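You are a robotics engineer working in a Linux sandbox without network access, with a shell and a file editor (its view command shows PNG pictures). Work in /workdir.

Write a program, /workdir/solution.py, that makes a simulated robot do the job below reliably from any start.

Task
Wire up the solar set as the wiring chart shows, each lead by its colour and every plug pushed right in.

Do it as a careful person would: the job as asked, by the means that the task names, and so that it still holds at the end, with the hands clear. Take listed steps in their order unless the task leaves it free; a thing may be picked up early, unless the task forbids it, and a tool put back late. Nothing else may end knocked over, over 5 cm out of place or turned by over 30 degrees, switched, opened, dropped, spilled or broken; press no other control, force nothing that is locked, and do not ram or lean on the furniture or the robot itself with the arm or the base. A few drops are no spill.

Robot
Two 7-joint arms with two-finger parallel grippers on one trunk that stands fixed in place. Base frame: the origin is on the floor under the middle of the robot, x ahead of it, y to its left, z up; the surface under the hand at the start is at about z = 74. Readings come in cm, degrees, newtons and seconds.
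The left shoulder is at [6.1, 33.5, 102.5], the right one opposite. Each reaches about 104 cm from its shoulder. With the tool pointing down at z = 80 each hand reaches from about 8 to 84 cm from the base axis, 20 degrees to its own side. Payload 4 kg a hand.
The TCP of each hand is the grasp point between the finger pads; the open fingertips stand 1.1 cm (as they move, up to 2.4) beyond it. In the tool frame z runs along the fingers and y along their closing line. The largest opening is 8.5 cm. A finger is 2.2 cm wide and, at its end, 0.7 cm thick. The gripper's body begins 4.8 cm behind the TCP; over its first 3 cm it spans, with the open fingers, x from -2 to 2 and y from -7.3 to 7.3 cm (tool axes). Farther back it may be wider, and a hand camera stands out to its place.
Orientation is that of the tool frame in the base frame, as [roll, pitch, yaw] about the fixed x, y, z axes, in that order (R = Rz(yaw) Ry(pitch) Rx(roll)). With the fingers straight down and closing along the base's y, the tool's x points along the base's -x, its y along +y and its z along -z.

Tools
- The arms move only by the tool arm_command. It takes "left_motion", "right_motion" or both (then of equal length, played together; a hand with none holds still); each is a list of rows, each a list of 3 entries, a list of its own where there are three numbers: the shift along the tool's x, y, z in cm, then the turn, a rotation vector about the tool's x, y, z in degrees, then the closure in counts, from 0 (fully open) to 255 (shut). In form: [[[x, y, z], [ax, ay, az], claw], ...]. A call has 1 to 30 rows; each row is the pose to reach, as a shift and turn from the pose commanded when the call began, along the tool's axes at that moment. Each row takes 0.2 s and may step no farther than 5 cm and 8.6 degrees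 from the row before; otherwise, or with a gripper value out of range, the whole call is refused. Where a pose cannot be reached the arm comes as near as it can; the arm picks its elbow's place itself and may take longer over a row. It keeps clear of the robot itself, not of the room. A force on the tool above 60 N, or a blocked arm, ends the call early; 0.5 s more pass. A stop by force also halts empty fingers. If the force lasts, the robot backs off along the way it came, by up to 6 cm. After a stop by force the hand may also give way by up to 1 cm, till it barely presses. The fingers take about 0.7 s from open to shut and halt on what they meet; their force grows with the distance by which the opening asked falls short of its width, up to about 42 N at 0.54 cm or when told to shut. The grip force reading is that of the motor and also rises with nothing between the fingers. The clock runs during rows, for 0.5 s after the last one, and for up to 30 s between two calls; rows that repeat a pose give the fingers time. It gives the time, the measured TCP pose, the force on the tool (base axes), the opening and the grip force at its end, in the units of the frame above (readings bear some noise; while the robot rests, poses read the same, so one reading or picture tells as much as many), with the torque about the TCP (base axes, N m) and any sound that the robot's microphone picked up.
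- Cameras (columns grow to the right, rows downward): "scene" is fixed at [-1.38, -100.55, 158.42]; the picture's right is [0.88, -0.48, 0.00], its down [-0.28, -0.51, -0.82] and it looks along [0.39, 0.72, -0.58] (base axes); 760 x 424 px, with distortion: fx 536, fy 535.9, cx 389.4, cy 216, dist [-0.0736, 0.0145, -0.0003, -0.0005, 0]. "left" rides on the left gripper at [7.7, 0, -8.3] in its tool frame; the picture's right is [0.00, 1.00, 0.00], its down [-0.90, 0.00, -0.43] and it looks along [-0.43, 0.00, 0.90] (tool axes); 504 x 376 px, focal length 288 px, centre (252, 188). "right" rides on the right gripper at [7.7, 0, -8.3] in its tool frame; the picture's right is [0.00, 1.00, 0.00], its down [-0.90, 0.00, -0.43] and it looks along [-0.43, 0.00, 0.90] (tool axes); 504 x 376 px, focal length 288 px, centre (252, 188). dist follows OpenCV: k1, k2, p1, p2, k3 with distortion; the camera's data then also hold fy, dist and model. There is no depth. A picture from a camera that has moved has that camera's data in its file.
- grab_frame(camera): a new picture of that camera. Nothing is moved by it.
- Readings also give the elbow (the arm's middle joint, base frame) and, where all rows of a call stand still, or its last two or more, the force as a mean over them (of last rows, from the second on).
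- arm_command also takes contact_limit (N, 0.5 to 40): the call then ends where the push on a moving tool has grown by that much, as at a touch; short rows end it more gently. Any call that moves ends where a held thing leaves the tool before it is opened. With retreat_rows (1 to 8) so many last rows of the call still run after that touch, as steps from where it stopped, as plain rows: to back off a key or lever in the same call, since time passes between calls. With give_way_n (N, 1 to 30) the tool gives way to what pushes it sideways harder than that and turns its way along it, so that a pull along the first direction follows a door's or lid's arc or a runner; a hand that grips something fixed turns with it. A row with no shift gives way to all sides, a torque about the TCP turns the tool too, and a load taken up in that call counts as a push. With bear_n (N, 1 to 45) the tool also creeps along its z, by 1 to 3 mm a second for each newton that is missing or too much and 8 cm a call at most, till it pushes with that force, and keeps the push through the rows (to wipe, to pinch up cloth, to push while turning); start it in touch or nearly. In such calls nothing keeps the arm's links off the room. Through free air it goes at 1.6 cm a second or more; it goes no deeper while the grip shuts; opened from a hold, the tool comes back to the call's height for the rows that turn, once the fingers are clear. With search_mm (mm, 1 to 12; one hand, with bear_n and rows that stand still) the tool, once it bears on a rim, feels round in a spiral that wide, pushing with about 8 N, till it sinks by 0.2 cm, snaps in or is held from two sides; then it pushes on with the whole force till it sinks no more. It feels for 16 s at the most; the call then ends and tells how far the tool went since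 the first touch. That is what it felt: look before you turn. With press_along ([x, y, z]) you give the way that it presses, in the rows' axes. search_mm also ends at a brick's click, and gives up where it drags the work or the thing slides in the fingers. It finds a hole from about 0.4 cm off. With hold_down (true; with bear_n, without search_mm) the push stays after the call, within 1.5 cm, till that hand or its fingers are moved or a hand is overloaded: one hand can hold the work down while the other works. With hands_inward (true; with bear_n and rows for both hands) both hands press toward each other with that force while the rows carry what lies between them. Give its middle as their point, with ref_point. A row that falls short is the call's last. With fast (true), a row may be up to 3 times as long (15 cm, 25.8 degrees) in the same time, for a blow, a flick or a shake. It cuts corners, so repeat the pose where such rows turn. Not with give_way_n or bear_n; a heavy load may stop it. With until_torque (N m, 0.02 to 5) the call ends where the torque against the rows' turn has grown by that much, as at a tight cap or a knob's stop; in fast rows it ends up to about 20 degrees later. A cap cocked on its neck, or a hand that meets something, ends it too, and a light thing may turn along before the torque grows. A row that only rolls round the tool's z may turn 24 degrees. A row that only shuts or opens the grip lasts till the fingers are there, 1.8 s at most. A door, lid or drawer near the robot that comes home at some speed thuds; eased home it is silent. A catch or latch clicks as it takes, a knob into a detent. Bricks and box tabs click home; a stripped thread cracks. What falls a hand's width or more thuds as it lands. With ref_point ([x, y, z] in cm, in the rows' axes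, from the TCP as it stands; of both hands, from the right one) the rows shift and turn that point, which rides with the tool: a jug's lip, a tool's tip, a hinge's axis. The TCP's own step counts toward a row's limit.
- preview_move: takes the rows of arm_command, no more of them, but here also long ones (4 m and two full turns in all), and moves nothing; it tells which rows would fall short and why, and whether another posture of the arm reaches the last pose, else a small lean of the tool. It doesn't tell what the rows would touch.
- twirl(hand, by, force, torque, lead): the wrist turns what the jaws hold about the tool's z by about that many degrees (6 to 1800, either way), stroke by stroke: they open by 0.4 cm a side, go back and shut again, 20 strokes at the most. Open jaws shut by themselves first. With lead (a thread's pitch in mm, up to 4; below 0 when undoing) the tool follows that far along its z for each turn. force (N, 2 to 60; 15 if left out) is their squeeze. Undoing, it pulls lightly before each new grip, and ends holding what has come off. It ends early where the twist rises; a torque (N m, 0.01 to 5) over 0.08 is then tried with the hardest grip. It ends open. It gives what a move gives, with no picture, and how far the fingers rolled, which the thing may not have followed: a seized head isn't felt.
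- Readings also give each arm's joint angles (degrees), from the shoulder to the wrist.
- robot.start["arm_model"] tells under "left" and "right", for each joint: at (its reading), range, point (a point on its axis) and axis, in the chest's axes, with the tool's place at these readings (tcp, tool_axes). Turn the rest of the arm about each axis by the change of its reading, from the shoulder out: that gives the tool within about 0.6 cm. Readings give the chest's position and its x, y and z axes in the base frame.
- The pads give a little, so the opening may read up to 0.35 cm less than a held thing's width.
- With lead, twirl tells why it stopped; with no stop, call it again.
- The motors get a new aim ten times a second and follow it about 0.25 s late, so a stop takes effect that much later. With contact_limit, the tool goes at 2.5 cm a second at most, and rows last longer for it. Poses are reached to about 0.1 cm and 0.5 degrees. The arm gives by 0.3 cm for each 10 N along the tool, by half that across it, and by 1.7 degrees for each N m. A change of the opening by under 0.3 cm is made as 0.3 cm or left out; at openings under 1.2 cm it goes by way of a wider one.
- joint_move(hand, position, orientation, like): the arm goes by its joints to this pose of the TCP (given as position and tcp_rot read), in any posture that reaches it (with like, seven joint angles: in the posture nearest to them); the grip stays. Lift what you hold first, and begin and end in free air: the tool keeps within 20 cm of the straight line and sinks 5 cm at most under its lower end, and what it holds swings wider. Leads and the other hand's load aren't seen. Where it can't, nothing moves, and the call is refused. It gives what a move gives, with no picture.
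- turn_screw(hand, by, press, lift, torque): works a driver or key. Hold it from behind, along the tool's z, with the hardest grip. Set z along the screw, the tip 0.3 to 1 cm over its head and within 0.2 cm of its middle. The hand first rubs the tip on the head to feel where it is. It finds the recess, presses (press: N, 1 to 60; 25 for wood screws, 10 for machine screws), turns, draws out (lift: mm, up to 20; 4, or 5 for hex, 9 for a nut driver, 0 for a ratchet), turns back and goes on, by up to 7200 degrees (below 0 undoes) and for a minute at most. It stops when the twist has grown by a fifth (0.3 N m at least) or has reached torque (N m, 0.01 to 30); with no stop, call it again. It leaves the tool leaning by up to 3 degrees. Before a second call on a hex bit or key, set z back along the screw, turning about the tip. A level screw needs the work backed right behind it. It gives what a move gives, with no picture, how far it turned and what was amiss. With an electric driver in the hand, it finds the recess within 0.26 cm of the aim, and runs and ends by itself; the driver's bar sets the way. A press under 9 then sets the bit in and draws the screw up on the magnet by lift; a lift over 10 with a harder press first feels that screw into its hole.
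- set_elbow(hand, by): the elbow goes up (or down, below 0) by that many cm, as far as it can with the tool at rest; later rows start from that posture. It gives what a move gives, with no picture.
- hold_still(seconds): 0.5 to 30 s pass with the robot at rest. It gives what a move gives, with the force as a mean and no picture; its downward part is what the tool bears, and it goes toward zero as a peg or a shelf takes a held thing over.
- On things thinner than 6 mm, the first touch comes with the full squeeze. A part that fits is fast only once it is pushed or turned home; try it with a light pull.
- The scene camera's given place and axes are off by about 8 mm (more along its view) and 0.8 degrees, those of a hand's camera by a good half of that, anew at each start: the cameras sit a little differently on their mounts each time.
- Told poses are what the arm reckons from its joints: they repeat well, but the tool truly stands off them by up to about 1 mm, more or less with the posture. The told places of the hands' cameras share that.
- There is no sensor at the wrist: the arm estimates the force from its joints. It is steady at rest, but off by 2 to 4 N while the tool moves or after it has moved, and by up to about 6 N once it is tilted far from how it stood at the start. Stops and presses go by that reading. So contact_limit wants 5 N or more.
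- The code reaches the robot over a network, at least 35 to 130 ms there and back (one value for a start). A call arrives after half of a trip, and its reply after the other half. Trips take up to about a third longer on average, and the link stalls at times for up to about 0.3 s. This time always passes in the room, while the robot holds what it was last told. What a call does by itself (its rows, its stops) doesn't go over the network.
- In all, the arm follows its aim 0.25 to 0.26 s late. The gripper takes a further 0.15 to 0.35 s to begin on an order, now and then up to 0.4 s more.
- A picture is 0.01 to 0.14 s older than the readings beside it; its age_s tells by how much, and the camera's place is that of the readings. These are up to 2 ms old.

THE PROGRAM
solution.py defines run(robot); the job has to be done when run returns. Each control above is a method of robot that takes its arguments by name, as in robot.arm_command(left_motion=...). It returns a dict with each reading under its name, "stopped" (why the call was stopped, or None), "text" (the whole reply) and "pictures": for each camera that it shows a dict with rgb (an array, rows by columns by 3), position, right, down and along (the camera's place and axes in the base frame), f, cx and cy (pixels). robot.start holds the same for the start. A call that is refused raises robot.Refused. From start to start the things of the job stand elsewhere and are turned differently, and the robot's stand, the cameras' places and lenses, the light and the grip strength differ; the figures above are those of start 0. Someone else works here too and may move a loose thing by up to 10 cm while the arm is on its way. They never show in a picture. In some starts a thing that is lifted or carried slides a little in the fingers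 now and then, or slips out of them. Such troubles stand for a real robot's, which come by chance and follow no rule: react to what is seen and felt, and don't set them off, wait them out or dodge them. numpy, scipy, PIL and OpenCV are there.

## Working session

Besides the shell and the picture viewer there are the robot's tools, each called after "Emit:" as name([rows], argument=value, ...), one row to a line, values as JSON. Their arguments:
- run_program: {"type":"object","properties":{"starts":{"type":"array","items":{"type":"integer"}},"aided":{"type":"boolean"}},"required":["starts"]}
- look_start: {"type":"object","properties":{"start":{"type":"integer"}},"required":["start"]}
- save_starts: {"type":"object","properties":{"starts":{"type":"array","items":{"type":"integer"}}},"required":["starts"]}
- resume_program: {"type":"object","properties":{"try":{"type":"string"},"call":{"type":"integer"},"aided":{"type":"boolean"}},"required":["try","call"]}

Start 0 reads:
t: 0.0
left_position: [44.27, 12.61, 110.64]
left_tcp_rot: [-180.0, 0.0, -179.9]
left_contact_force: [0.0, 0.0, 0.0]
left_wrist_torque: [0.0, 0.0, 0.0]
left_opening: 8.51
left_finger_force: 0.0
left_joint angles: [8.1, 19.0, -29.3, 74.9, 9.2, 88.4, 143.6]
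left_elbow: [19.31, 31.71, 142.4]
right_position: [43.62, -32.41, 108.17]
right_tcp_rot: [180.0, 0.0, 179.9]
right_contact_force: [0.0, 0.0, 0.0]
right_wrist_torque: [0.0, 0.0, 0.0]
right_opening: 8.51
right_finger_force: 0.1
right_joint angles: [-52.6, 33.3, -90.2, 88.5, 33.3, 91.4, 143.3]
right_elbow: [18.69, -51.61, 137.99]
chest position: [-0.01, 0.01, 102.48]
chest axes: [[1.0, -0.0002, 0.0], [0.0002, 1.0, 0.0], [0.0, 0.0, 1.0]]
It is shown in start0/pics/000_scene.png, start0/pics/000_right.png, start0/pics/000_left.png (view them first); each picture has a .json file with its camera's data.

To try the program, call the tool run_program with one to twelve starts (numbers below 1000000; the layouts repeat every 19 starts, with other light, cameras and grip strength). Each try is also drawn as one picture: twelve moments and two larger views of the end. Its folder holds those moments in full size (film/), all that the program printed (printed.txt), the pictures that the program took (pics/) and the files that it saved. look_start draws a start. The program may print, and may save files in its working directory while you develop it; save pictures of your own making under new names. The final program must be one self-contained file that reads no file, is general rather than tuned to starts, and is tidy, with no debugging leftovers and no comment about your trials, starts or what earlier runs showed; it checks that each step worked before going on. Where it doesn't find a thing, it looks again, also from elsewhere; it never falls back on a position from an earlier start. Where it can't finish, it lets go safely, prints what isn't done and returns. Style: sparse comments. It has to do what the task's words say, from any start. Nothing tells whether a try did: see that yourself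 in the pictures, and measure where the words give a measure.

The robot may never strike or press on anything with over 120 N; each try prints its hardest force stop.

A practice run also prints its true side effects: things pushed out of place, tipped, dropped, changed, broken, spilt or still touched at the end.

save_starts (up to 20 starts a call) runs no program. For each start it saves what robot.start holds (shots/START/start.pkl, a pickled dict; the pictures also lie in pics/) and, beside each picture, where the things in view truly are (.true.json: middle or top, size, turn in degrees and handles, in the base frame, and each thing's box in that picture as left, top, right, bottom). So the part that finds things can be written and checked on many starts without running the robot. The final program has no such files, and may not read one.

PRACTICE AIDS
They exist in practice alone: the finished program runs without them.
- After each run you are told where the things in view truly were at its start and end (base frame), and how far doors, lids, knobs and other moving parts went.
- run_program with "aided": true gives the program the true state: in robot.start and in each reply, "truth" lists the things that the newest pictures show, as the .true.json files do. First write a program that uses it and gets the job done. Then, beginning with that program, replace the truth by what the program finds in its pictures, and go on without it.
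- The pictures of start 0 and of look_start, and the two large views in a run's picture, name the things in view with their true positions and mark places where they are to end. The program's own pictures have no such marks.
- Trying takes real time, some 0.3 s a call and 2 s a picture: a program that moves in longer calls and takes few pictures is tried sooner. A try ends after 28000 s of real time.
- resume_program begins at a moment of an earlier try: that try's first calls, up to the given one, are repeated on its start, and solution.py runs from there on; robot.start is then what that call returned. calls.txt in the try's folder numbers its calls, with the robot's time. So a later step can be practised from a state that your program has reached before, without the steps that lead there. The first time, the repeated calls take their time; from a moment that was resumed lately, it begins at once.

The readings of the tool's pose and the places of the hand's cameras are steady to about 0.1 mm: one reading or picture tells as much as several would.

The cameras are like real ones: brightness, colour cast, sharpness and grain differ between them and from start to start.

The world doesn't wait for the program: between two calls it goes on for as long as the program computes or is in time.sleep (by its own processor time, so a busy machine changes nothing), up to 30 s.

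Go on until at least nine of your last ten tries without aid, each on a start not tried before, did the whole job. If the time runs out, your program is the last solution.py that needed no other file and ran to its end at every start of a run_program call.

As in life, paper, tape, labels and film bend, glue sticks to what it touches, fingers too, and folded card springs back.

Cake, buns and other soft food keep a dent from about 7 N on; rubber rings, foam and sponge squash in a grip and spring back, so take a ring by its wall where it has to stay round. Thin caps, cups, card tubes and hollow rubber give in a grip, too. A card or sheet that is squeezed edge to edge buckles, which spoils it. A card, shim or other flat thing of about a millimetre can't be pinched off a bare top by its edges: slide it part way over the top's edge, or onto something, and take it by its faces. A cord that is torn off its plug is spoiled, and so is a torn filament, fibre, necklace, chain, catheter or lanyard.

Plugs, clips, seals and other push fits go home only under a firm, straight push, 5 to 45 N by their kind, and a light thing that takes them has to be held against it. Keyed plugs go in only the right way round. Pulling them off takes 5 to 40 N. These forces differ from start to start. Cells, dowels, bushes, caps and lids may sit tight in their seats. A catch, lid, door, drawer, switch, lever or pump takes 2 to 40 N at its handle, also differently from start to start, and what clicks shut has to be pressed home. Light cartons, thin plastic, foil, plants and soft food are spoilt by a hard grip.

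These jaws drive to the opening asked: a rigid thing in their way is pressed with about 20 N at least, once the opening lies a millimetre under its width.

```bash
cd /workdir; ls -laR . | head -50; cat start0/pics/*.json; nproc; python3 -c "import cv2, numpy, scipy, sys; print(cv2.__version__, numpy.__version__, scipy.__version__, sys.version)"
```

```text
.:
total 16
drwxr-xr-x  4 agent agent 4096 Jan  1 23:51 .
drwxr-xr-x 22 root  root  4096 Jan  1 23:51 ..
drwxr-xr-x  2 agent agent 4096 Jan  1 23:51 pics
drwxr-xr-x  3 agent agent 4096 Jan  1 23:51 start0

./pics:
total 8
drwxr-xr-x 2 agent agent 4096 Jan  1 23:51 .
drwxr-xr-x 4 agent agent 4096 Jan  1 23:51 ..

./start0:
total 12
drwxr-xr-x 3 agent agent 4096 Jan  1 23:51 .
drwxr-xr-x 4 agent agent 4096 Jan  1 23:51 ..
drwxr-xr-x 2 agent agent 4096 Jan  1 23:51 pics

./start0/pics:
total 1144
drwxr-xr-x 2 agent agent   4096 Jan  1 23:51 .
drwxr-xr-x 3 agent agent   4096 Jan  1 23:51 ..
-rw-r--r-- 1 agent agent    194 Jan  1  1970 000_left.json
-rw-r--r-- 1 agent agent 290324 Jan  1  1970 000_left.png
-rw-r--r-- 1 agent agent    194 Jan  1  1970 000_right.json
-rw-r--r-- 1 agent agent 301708 Jan  1  1970 000_right.png
-rw-r--r-- 1 agent agent    278 Jan  1  1970 000_scene.json
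-rw-r--r-- 1 agent agent 553029 Jan  1  1970 000_scene.png
{"position": [36.63, 12.43, 118.89], "right": [-0.0017, 1.0, -0.0002], "down": [0.9026, 0.0016, 0.4305], "along": [0.4305, 0.0005, -0.9026], "f": 287.8, "cx": 252.0, "cy": 188.0, "age_s": 0.039}{"position": [35.77, -32.44, 116.6], "right": [0.0004, 1.0, -0.0008], "down": [0.9024, -0.0001, 0.4309], "along": [0.4309, -0.001, -0.9024], "f": 287.8, "cx": 252.0, "cy": 188.0, "age_s": 0.028}{"position": [-1.38, -100.55, 158.42], "right": [0.8788, -0.4772, 0.0], "down": [-0.2756, -0.5075, -0.8164], "along": [0.3896, 0.7174, -0.5775], "f": 536.0, "cx": 389.4, "cy": 216.0, "fy": 535.9, "dist": [-0.0736, 0.0145, -0.0003, -0.0005, 0], "model": "radial", "age_s": 0.079}2
4.12.0 2.3.5 1.16.1 3.13.15 (main, Aug  5 2026, 12:25:43) [GCC 15.3.0]
```

View /workdir/start0/pics/000_scene.png

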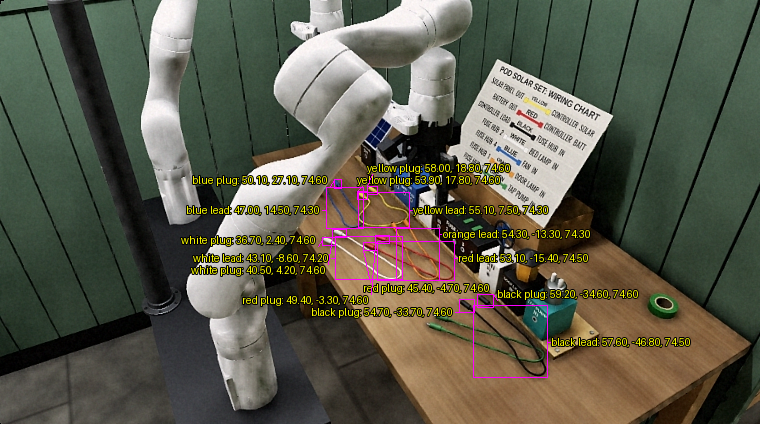

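View /workdir/start0/pics/000_right.png

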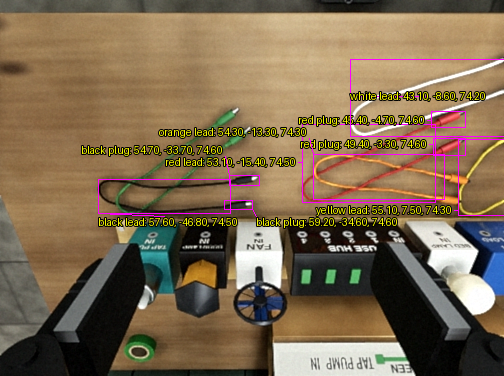

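View /workdir/start0/pics/000_left.png

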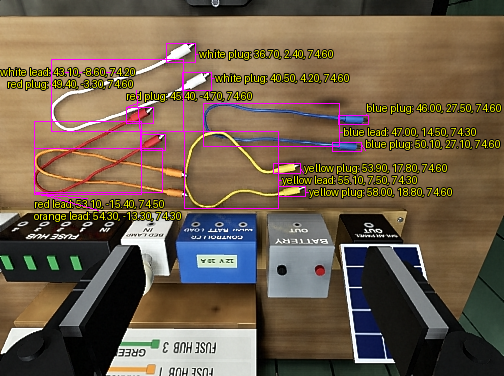

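Emit:
save_starts(starts=[0,1,2,3,4,5,6,7,8,9,10,11,12,13,14,15,16,17,18])

```text
shots/0: start.pkl, pics/000_scene.true.json, pics/000_right.true.json, pics/000_left.true.json
shots/1: start.pkl, pics/000_scene.true.json, pics/000_right.true.json, pics/000_left.true.json
shots/2: start.pkl, pics/000_scene.true.json, pics/000_right.true.json, pics/000_left.true.json
shots/3: start.pkl, pics/000_scene.true.json, pics/000_right.true.json, pics/000_left.true.json
shots/4: start.pkl, pics/000_scene.true.json, pics/000_right.true.json, pics/000_left.true.json
shots/5: start.pkl, pics/000_scene.true.json, pics/000_right.true.json, pics/000_left.true.json
shots/6: start.pkl, pics/000_scene.true.json, pics/000_right.true.json, pics/000_left.true.json
shots/7: start.pkl, pics/000_scene.true.json, pics/000_right.true.json, pics/000_left.true.json
shots/8: start.pkl, pics/000_scene.true.json, pics/000_right.true.json, pics/000_left.true.json
shots/9: start.pkl, pics/000_scene.true.json, pics/000_right.true.json, pics/000_left.true.json
shots/10: start.pkl, pics/000_scene.true.json, pics/000_right.true.json, pics/000_left.true.json
shots/11: start.pkl, pics/000_scene.true.json, pics/000_right.true.json, pics/000_left.true.json
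shots/12: start.pkl, pics/000_scene.true.json, pics/000_right.true.json, pics/000_left.true.json
shots/13: start.pkl, pics/000_scene.true.json, pics/000_right.true.json, pics/000_left.true.json
shots/14: start.pkl, pics/000_scene.true.json, pics/000_right.true.json, pics/000_left.true.json
shots/15: start.pkl, pics/000_scene.true.json, pics/000_right.true.json, pics/000_left.true.json
shots/16: start.pkl, pics/000_scene.true.json, pics/000_right.true.json, pics/000_left.true.json
shots/17: start.pkl, pics/000_scene.true.json, pics/000_right.true.json, pics/000_left.true.json
shots/18: start.pkl, pics/000_scene.true.json, pics/000_right.true.json, pics/000_left.true.json
```

```bash
cd /workdir; ls -la shots/0 shots/0/pics; cat shots/0/pics/000_scene.true.json; echo; cat shots/0/pics/000_left.true.json; echo; python3 -c "
import pickle
s=pickle.load(open('shots/0/start.pkl','rb'))
for k,v in s.items():
    if k=='pictures':
        for c,p in v.items(): print(c,{a:(b if a!='rgb' else b.shape) for a,b in p.items()})
    else: print(k,v)
"
```

```text
shots/0:
total 2072
drwxr-xr-x  3 agent agent    4096 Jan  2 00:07 .
drwxr-xr-x 21 agent agent    4096 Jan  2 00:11 ..
drwxr-xr-x  2 agent agent    4096 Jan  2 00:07 pics
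-rw-r--r--  1 agent agent 2108499 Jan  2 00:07 start.pkl

shots/0/pics:
total 1164
drwxr-xr-x 2 agent agent   4096 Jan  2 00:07 .
drwxr-xr-x 3 agent agent   4096 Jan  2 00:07 ..
-rw-r--r-- 1 agent agent    194 Jan  1  1970 000_left.json
-rw-r--r-- 1 agent agent 283632 Jan  1  1970 000_left.png
-rw-r--r-- 1 agent agent   2697 Jan  1  1970 000_left.true.json
-rw-r--r-- 1 agent agent    194 Jan  1  1970 000_right.json
-rw-r--r-- 1 agent agent 308270 Jan  1  1970 000_right.png
-rw-r--r-- 1 agent agent   2587 Jan  1  1970 000_right.true.json
-rw-r--r-- 1 agent agent    278 Jan  1  1970 000_scene.json
-rw-r--r-- 1 agent agent 561093 Jan  1  1970 000_scene.png
-rw-r--r-- 1 agent agent   2763 Jan  1  1970 000_scene.true.json
{"time_s": 0.0, "things": [{"name": "yellow lead", "centre": [55.1, 7.5, 74.3], "corners": [[60.7, 2.6, 74.2], [58.5, 16.8, 74.6], [48.5, 8.5, 74.7], [50.4, 2.8, 74.3]], "top_z": 74.7, "box": [358, 192, 409, 227]}, {"name": "yellow plug", "centre": [53.9, 17.8, 74.6], "size": [1.2, 1.2, 4.6], "yaw": 19.0, "tilt": 90, "foot_top_z": [74.0, 75.2], "box": [357, 191, 367, 199]}, {"name": "yellow plug", "centre": [58.0, 18.8, 74.6], "size": [1.2, 1.2, 4.6], "yaw": -170.0, "tilt": 90, "foot_top_z": [74.0, 75.2], "box": [367, 186, 377, 194]}, {"name": "red lead", "centre": [53.1, -15.4, 74.5], "corners": [[58.4, -22.9, 74.3], [50.4, -5.1, 74.7], [46.2, -6.5, 74.6], [55.9, -24.2, 74.2]], "top_z": 74.7, "box": [377, 241, 454, 280]}, {"name": "red plug", "centre": [45.4, -4.7, 74.6], "size": [1.2, 1.2, 4.6], "yaw": 27.0, "tilt": 90, "foot_top_z": [74.0, 75.2], "box": [363, 242, 377, 250]}, {"name": "red plug", "centre": [49.4, -3.3, 74.6], "size": [1.2, 1.2, 4.6], "yaw": 14.0, "tilt": 88, "foot_top_z": [73.9, 75.4], "box": [375, 235, 389, 243]}, {"name": "black lead",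 "centre": [57.6, -46.8, 74.5], "corners": [[58.5, -55.9, 74.2], [59.5, -36.7, 74.6], [55.1, -35.7, 74.6], [55.5, -56.1, 74.5]], "top_z": 74.9, "box": [473, 305, 547, 377]}, {"name": "black plug", "centre": [54.7, -33.7, 74.6], "size": [1.2, 1.2, 4.6], "yaw": -170.0, "tilt": 90, "foot_top_z": [73.9, 75.3], "box": [459, 299, 474, 312]}, {"name": "black plug", "centre": [59.2, -34.6, 74.6], "size": [1.2, 1.2, 4.6], "yaw": -172.0, "tilt": 90, "foot_top_z": [73.9, 75.3], "box": [477, 294, 493, 307]}, {"name": "white lead", "centre": [43.1, -8.6, 74.2], "corners": [[47.4, -17.0, 74.2], [41.4, 2.4, 74.6], [37.6, 0.6, 74.6], [44.4, -17.8, 74.2]], "top_z": 74.6, "box": [335, 236, 402, 279]}, {"name": "white plug", "centre": [36.7, 2.4, 74.6], "size": [1.2, 1.2, 4.6], "yaw": -164.0, "tilt": 90, "foot_top_z": [74.0, 75.2], "box": [322, 237, 335, 245]}, {"name": "white plug", "centre": [40.5, 4.2, 74.6], "size": [1.2, 1.2, 4.6], "yaw": 35.0, "tilt": 90, "foot_top_z": [74.0, 75.2], "box": [332, 229, 346, 237]}, {"name": "blue lead", "centre": [47.0, 14.5, 74.3], "corners": [[50.0, 25.0, 74.6], [45.8, 25.4, 74.6], [44.4, 5.8, 74.2], [48.0, 5.6, 74.2]], "top_z": 74.6, "box": [326, 187, 363, 228]}, {"name": "blue plug", "centre": [46.0, 27.5, 74.6], "size": [1.2, 1.2, 4.6], "yaw": 168.0, "tilt": 90, "foot_top_z": [74.0, 75.2]}, {"name": "blue plug", "centre": [50.1, 27.1, 74.6], "size": [1.2, 1.2, 4.6], "yaw": 98.0, "tilt": 90, "foot_top_z": [74.0, 75.2], "box": [334, 179, 341, 188]}, {"name": "orange lead", "centre": [54.3, -13.3, 74.3], "corners": [[58.0, -2.9, 74.6], [54.3, -2.6, 74.6], [51.7, -22.1, 74.5], [54.0, -22.6, 74.7]], "top_z": 74.7, "box": [396, 228, 439, 280]}]}
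{"time_s": 0.0, "things": [{"name": "yellow lead", "centre": [55.1, 7.5, 74.3], "corners": [[60.7, 2.6, 74.2], [58.5, 16.8, 74.6], [48.5, 8.5, 74.7], [50.4, 2.8, 74.3]], "top_z": 74.7, "box": [184, 131, 278, 208]}, {"name": "yellow plug", "centre": [53.9, 17.8, 74.6], "size": [1.2, 1.2, 4.6], "yaw": 19.0, "tilt": 90, "foot_top_z": [74.0, 75.2], "box": [273, 163, 300, 173]}, {"name": "yellow plug", "centre": [58.0, 18.8, 74.6], "size": [1.2, 1.2, 4.6], "yaw": -170.0, "tilt": 90, "foot_top_z": [74.0, 75.2], "box": [278, 186, 305, 196]}, {"name": "red lead", "centre": [53.1, -15.4, 74.5], "corners": [[58.4, -22.9, 74.3], [50.4, -5.1, 74.7], [46.2, -6.5, 74.6], [55.9, -24.2, 74.2]], "top_z": 74.7, "box": [34, 121, 141, 194]}, {"name": "red plug", "centre": [45.4, -4.7, 74.6], "size": [1.2, 1.2, 4.6], "yaw": 27.0, "tilt": 90, "foot_top_z": [74.0, 75.2], "box": [126, 107, 153, 123]}, {"name": "red plug", "centre": [49.4, -3.3, 74.6], "size": [1.2, 1.2, 4.6], "yaw": 14.0, "tilt": 88, "foot_top_z": [73.9, 75.4], "box": [140, 134, 165, 150]}, {"name": "black lead", "centre": [57.6, -46.8, 74.5], "corners": [[58.5, -55.9, 74.2], [59.5, -36.7, 74.6], [55.1, -35.7, 74.6], [55.5, -56.1, 74.5]], "top_z": 74.9}, {"name": "black plug", "centre": [54.7, -33.7, 74.6], "size": [1.2, 1.2, 4.6], "yaw": -170.0, "tilt": 90, "foot_top_z": [73.9, 75.3]}, {"name": "black plug", "centre": [59.2, -34.6, 74.6], "size": [1.2, 1.2, 4.6], "yaw": -172.0, "tilt": 90, "foot_top_z": [73.9, 75.3]}, {"name": "white lead", "centre": [43.1, -8.6, 74.2], "corners": [[47.4, -17.0, 74.2], [41.4, 2.4, 74.6], [37.6, 0.6, 74.6], [44.4, -17.8, 74.2]], "top_z": 74.6, "box": [51, 59, 183, 131]}, {"name": "white plug", "centre": [36.7, 2.4, 74.6], "size": [1.2, 1.2, 4.6], "yaw": -164.0, "tilt": 90, "foot_top_z": [74.0,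 75.2], "box": [166, 43, 195, 62]}, {"name": "white plug", "centre": [40.5, 4.2, 74.6], "size": [1.2, 1.2, 4.6], "yaw": 35.0, "tilt": 90, "foot_top_z": [74.0, 75.2], "box": [182, 72, 211, 90]}, {"name": "blue lead", "centre": [47.0, 14.5, 74.3], "corners": [[50.0, 25.0, 74.6], [45.8, 25.4, 74.6], [44.4, 5.8, 74.2], [48.0, 5.6, 74.2]], "top_z": 74.6, "box": [203, 103, 339, 146]}, {"name": "blue plug", "centre": [46.0, 27.5, 74.6], "size": [1.2, 1.2, 4.6], "yaw": 168.0, "tilt": 90, "foot_top_z": [74.0, 75.2], "box": [338, 115, 368, 124]}, {"name": "blue plug", "centre": [50.1, 27.1, 74.6], "size": [1.2, 1.2, 4.6], "yaw": 98.0, "tilt": 90, "foot_top_z": [74.0, 75.2], "box": [332, 142, 361, 151]}, {"name": "orange lead", "centre": [54.3, -13.3, 74.3], "corners": [[58.0, -2.9, 74.6], [54.3, -2.6, 74.6], [51.7, -22.1, 74.5], [54.0, -22.6, 74.7]], "top_z": 74.7, "box": [34, 148, 162, 192]}]}
stopped None
text t: 0.0
left_position: [44.27, 12.61, 110.64]
left_tcp_rot: [-180.0, 0.0, -179.9]
left_contact_force: [0.0, 0.0, 0.0]
left_wrist_torque: [0.0, 0.0, 0.0]
left_opening: 8.51
left_finger_force: 0.0
left_joint angles: [8.1, 19.0, -29.3, 74.9, 9.2, 88.4, 143.6]
left_elbow: [19.31, 31.71, 142.4]
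right_position: [43.62, -32.41, 108.17]
right_tcp_rot: [180.0, 0.0, 179.9]
right_contact_force: [0.0, 0.0, 0.0]
right_wrist_torque: [0.0, 0.0, 0.0]
right_opening: 8.51
right_finger_force: 0.1
right_joint angles: [-52.6, 33.3, -90.2, 88.5, 33.3, 91.4, 143.3]
right_elbow: [18.69, -51.61, 137.99]
chest position: [-0.01, 0.01, 102.48]
chest axes: [[1.0, -0.0002, 0.0], [0.0002, 1.0, 0.0], [0.0, 0.0, 1.0]]
t 0.0
left_position [44.27, 12.61, 110.64]
left_tcp_rot [-180.0, 0.0, -179.9]
left_contact_force [0.0, 0.0, 0.0]
left_wrist_torque [0.0, 0.0, 0.0]
left_opening 8.51
left_finger_force 0.0
left_joint angles [8.1, 19.0, -29.3, 74.9, 9.2, 88.4, 143.6]
left_elbow [19.31, 31.71, 142.4]
right_position [43.62, -32.41, 108.17]
right_tcp_rot [180.0, 0.0, 179.9]
right_contact_force [0.0, 0.0, 0.0]
right_wrist_torque [0.0, 0.0, 0.0]
right_opening 8.51
right_finger_force 0.1
right_joint angles [-52.6, 33.3, -90.2, 88.5, 33.3, 91.4, 143.3]
right_elbow [18.69, -51.61, 137.99]
chest position [-0.01, 0.01, 102.48]
chest axes [[1.0, -0.0002, 0.0], [0.0002, 1.0, 0.0], [0.0, 0.0, 1.0]]
scene {'position': array([  -1.38, -100.55,  158.42]), 'right': array([ 0.8788, -0.4772,  0.    ]), 'down': array([-0.2756, -0.5075, -0.8164]), 'along': array([ 0.3896,  0.7174, -0.5775]), 'f': 536.0, 'cx': 389.4, 'cy': 216.0, 'fy': 535.9, 'dist': array([-0.0736,  0.0145, -0.0003, -0.0005,  0.    ]), 'model': 'radial', 'age_s': 0.079, 'rgb': (424, 760, 3)}
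right {'position': array([ 35.77, -32.44, 116.6 ]), 'right': array([ 4.e-04,  1.e+00, -8.e-04]), 'down': array([ 9.024e-01, -1.000e-04,  4.309e-01]), 'along': array([ 0.4309, -0.001 , -0.9024]), 'f': 287.8, 'cx': 252.0, 'cy': 188.0, 'age_s': 0.028, 'rgb': (376, 504, 3)}
left {'position': array([ 36.63,  12.43, 118.89]), 'right': array([-1.7e-03,  1.0e+00, -2.0e-04]), 'down': array([0.9026, 0.0016, 0.4305]), 'along': array([ 4.305e-01,  5.000e-04, -9.026e-01]), 'f': 287.8, 'cx': 252.0, 'cy': 188.0, 'age_s': 0.039, 'rgb': (376, 504, 3)}
arm_model {'left': {'at': [8.12, 18.96, -29.28, 74.92, 9.17, 88.44, 143.61], 'range': [[-175.0, 175.0], [-126.0, 126.0], [-175.0, 175.0], [2.0, 145.0], [-175.0, 175.0], [-117.0, 117.0], [-175.0, 175.0]], 'point': [[6.0, 33.0, -12.84], [6.08, 33.53, 0.0], [12.93, 33.2, 19.9], [19.33, 31.72, 39.9], [35.75, 18.88, 39.42], [44.27, 12.59, 39.13], [44.26, 12.59, 22.39]], 'axis': [[0.0, 0.0, -1.0], [0.1412, 0.99, 0.0], [0.3216, -0.0459, 0.9458], [0.5811, 0.7982, -0.1589], [0.8055, -0.5919, -0.0275], [0.5921, 0.8058, 0.0004], [0.0001, 0.0005, -1.0]], 'slides': [False, False, False, False, False, False, False], 'tcp': [44.26, 12.59, 8.18], 'tool_axes': [[-1.0, -0.0015, -0.0001], [-0.0015, 1.0, 0.0005], [0.0001, 0.0005, -1.0]]}, 'right': {'at': [-52.64, 33.28, -90.21, 88.46, 33.31, 91.37, 143.26], 'range': [[-175.0, 175.0], [-126.0, 126.0], [-175.0, 175.0], [2.0, 145.0], [-175.0, 175.0], [-117.0, 117.0], [-175.0, 175.0]], 'point': [[6.0, -33.0, -12.84], [5.57, -33.33, 0.0], [12.07, -42.89, 17.59], [18.75, -51.64, 35.53], [35.13, -38.77, 36.39], [43.62, -32.43, 36.64], [43.62, -32.41, 19.9]], 'axis': [[0.0, 0.0, 1.0], [0.7948, 0.6069, 0.0], [-0.333, 0.4361, -0.836], [-0.5102, 0.6623, 0.5487], [-0.8016, -0.5974, -0.0244], [-0.5975, 0.8018, -0.0004], [-0.0007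, 0.0, 1.0]], 'slides': [False, False, False, False, False, False, False], 'tcp': [43.63, -32.41, 5.69], 'tool_axes': [[-1.0, 0.0008, -0.0007], [0.0008, 1.0, 0.0], [0.0007, 0.0, -1.0]]}}
```

```bash
cd /workdir; mkdir -p view; cat > mont.py <<'E'
import cv2, numpy as np, sys
def mont(ims, cols):
    h=max(i.shape[0] for i in ims); w=max(i.shape[1] for i in ims)
    rows=(len(ims)+cols-1)//cols
    M=np.zeros((rows*h,cols*w,3),np.uint8)
    for k,i in enumerate(ims):
        M[k//cols*h:k//cols*h+i.shape[0],k%cols*w:k%cols*w+i.shape[1]]=i
    return M
E
python3 -c "
from mont import *
for g,rng in enumerate([range(0,6),range(6,12),range(12,19)]):
    ims=[]
    for s in rng:
        i=cv2.imread(f'shots/{s}/pics/000_scene.png'); cv2.putText(i,str(s),(5,25),0,1,(0,255,255),2); ims.append(i)
    cv2.imwrite(f'view/scene{g}.png',mont(ims,2))
for g,rng in enumerate([range(0,4),range(4,8),range(8,12),range(12,16),range(16,19)]):
    ims=[]
    for s in rng:
        for c in ['left','right']:
            i=cv2.imread(f'shots/{s}/pics/000_{c}.png')[::-1,::-1].copy(); cv2.putText(i,str(s),(5,25),0,1,(0,255,255),2); ims.append(i)
    cv2.imwrite(f'view/hand{g}.png',mont(ims,4))
"
```

```text
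(no output)
```

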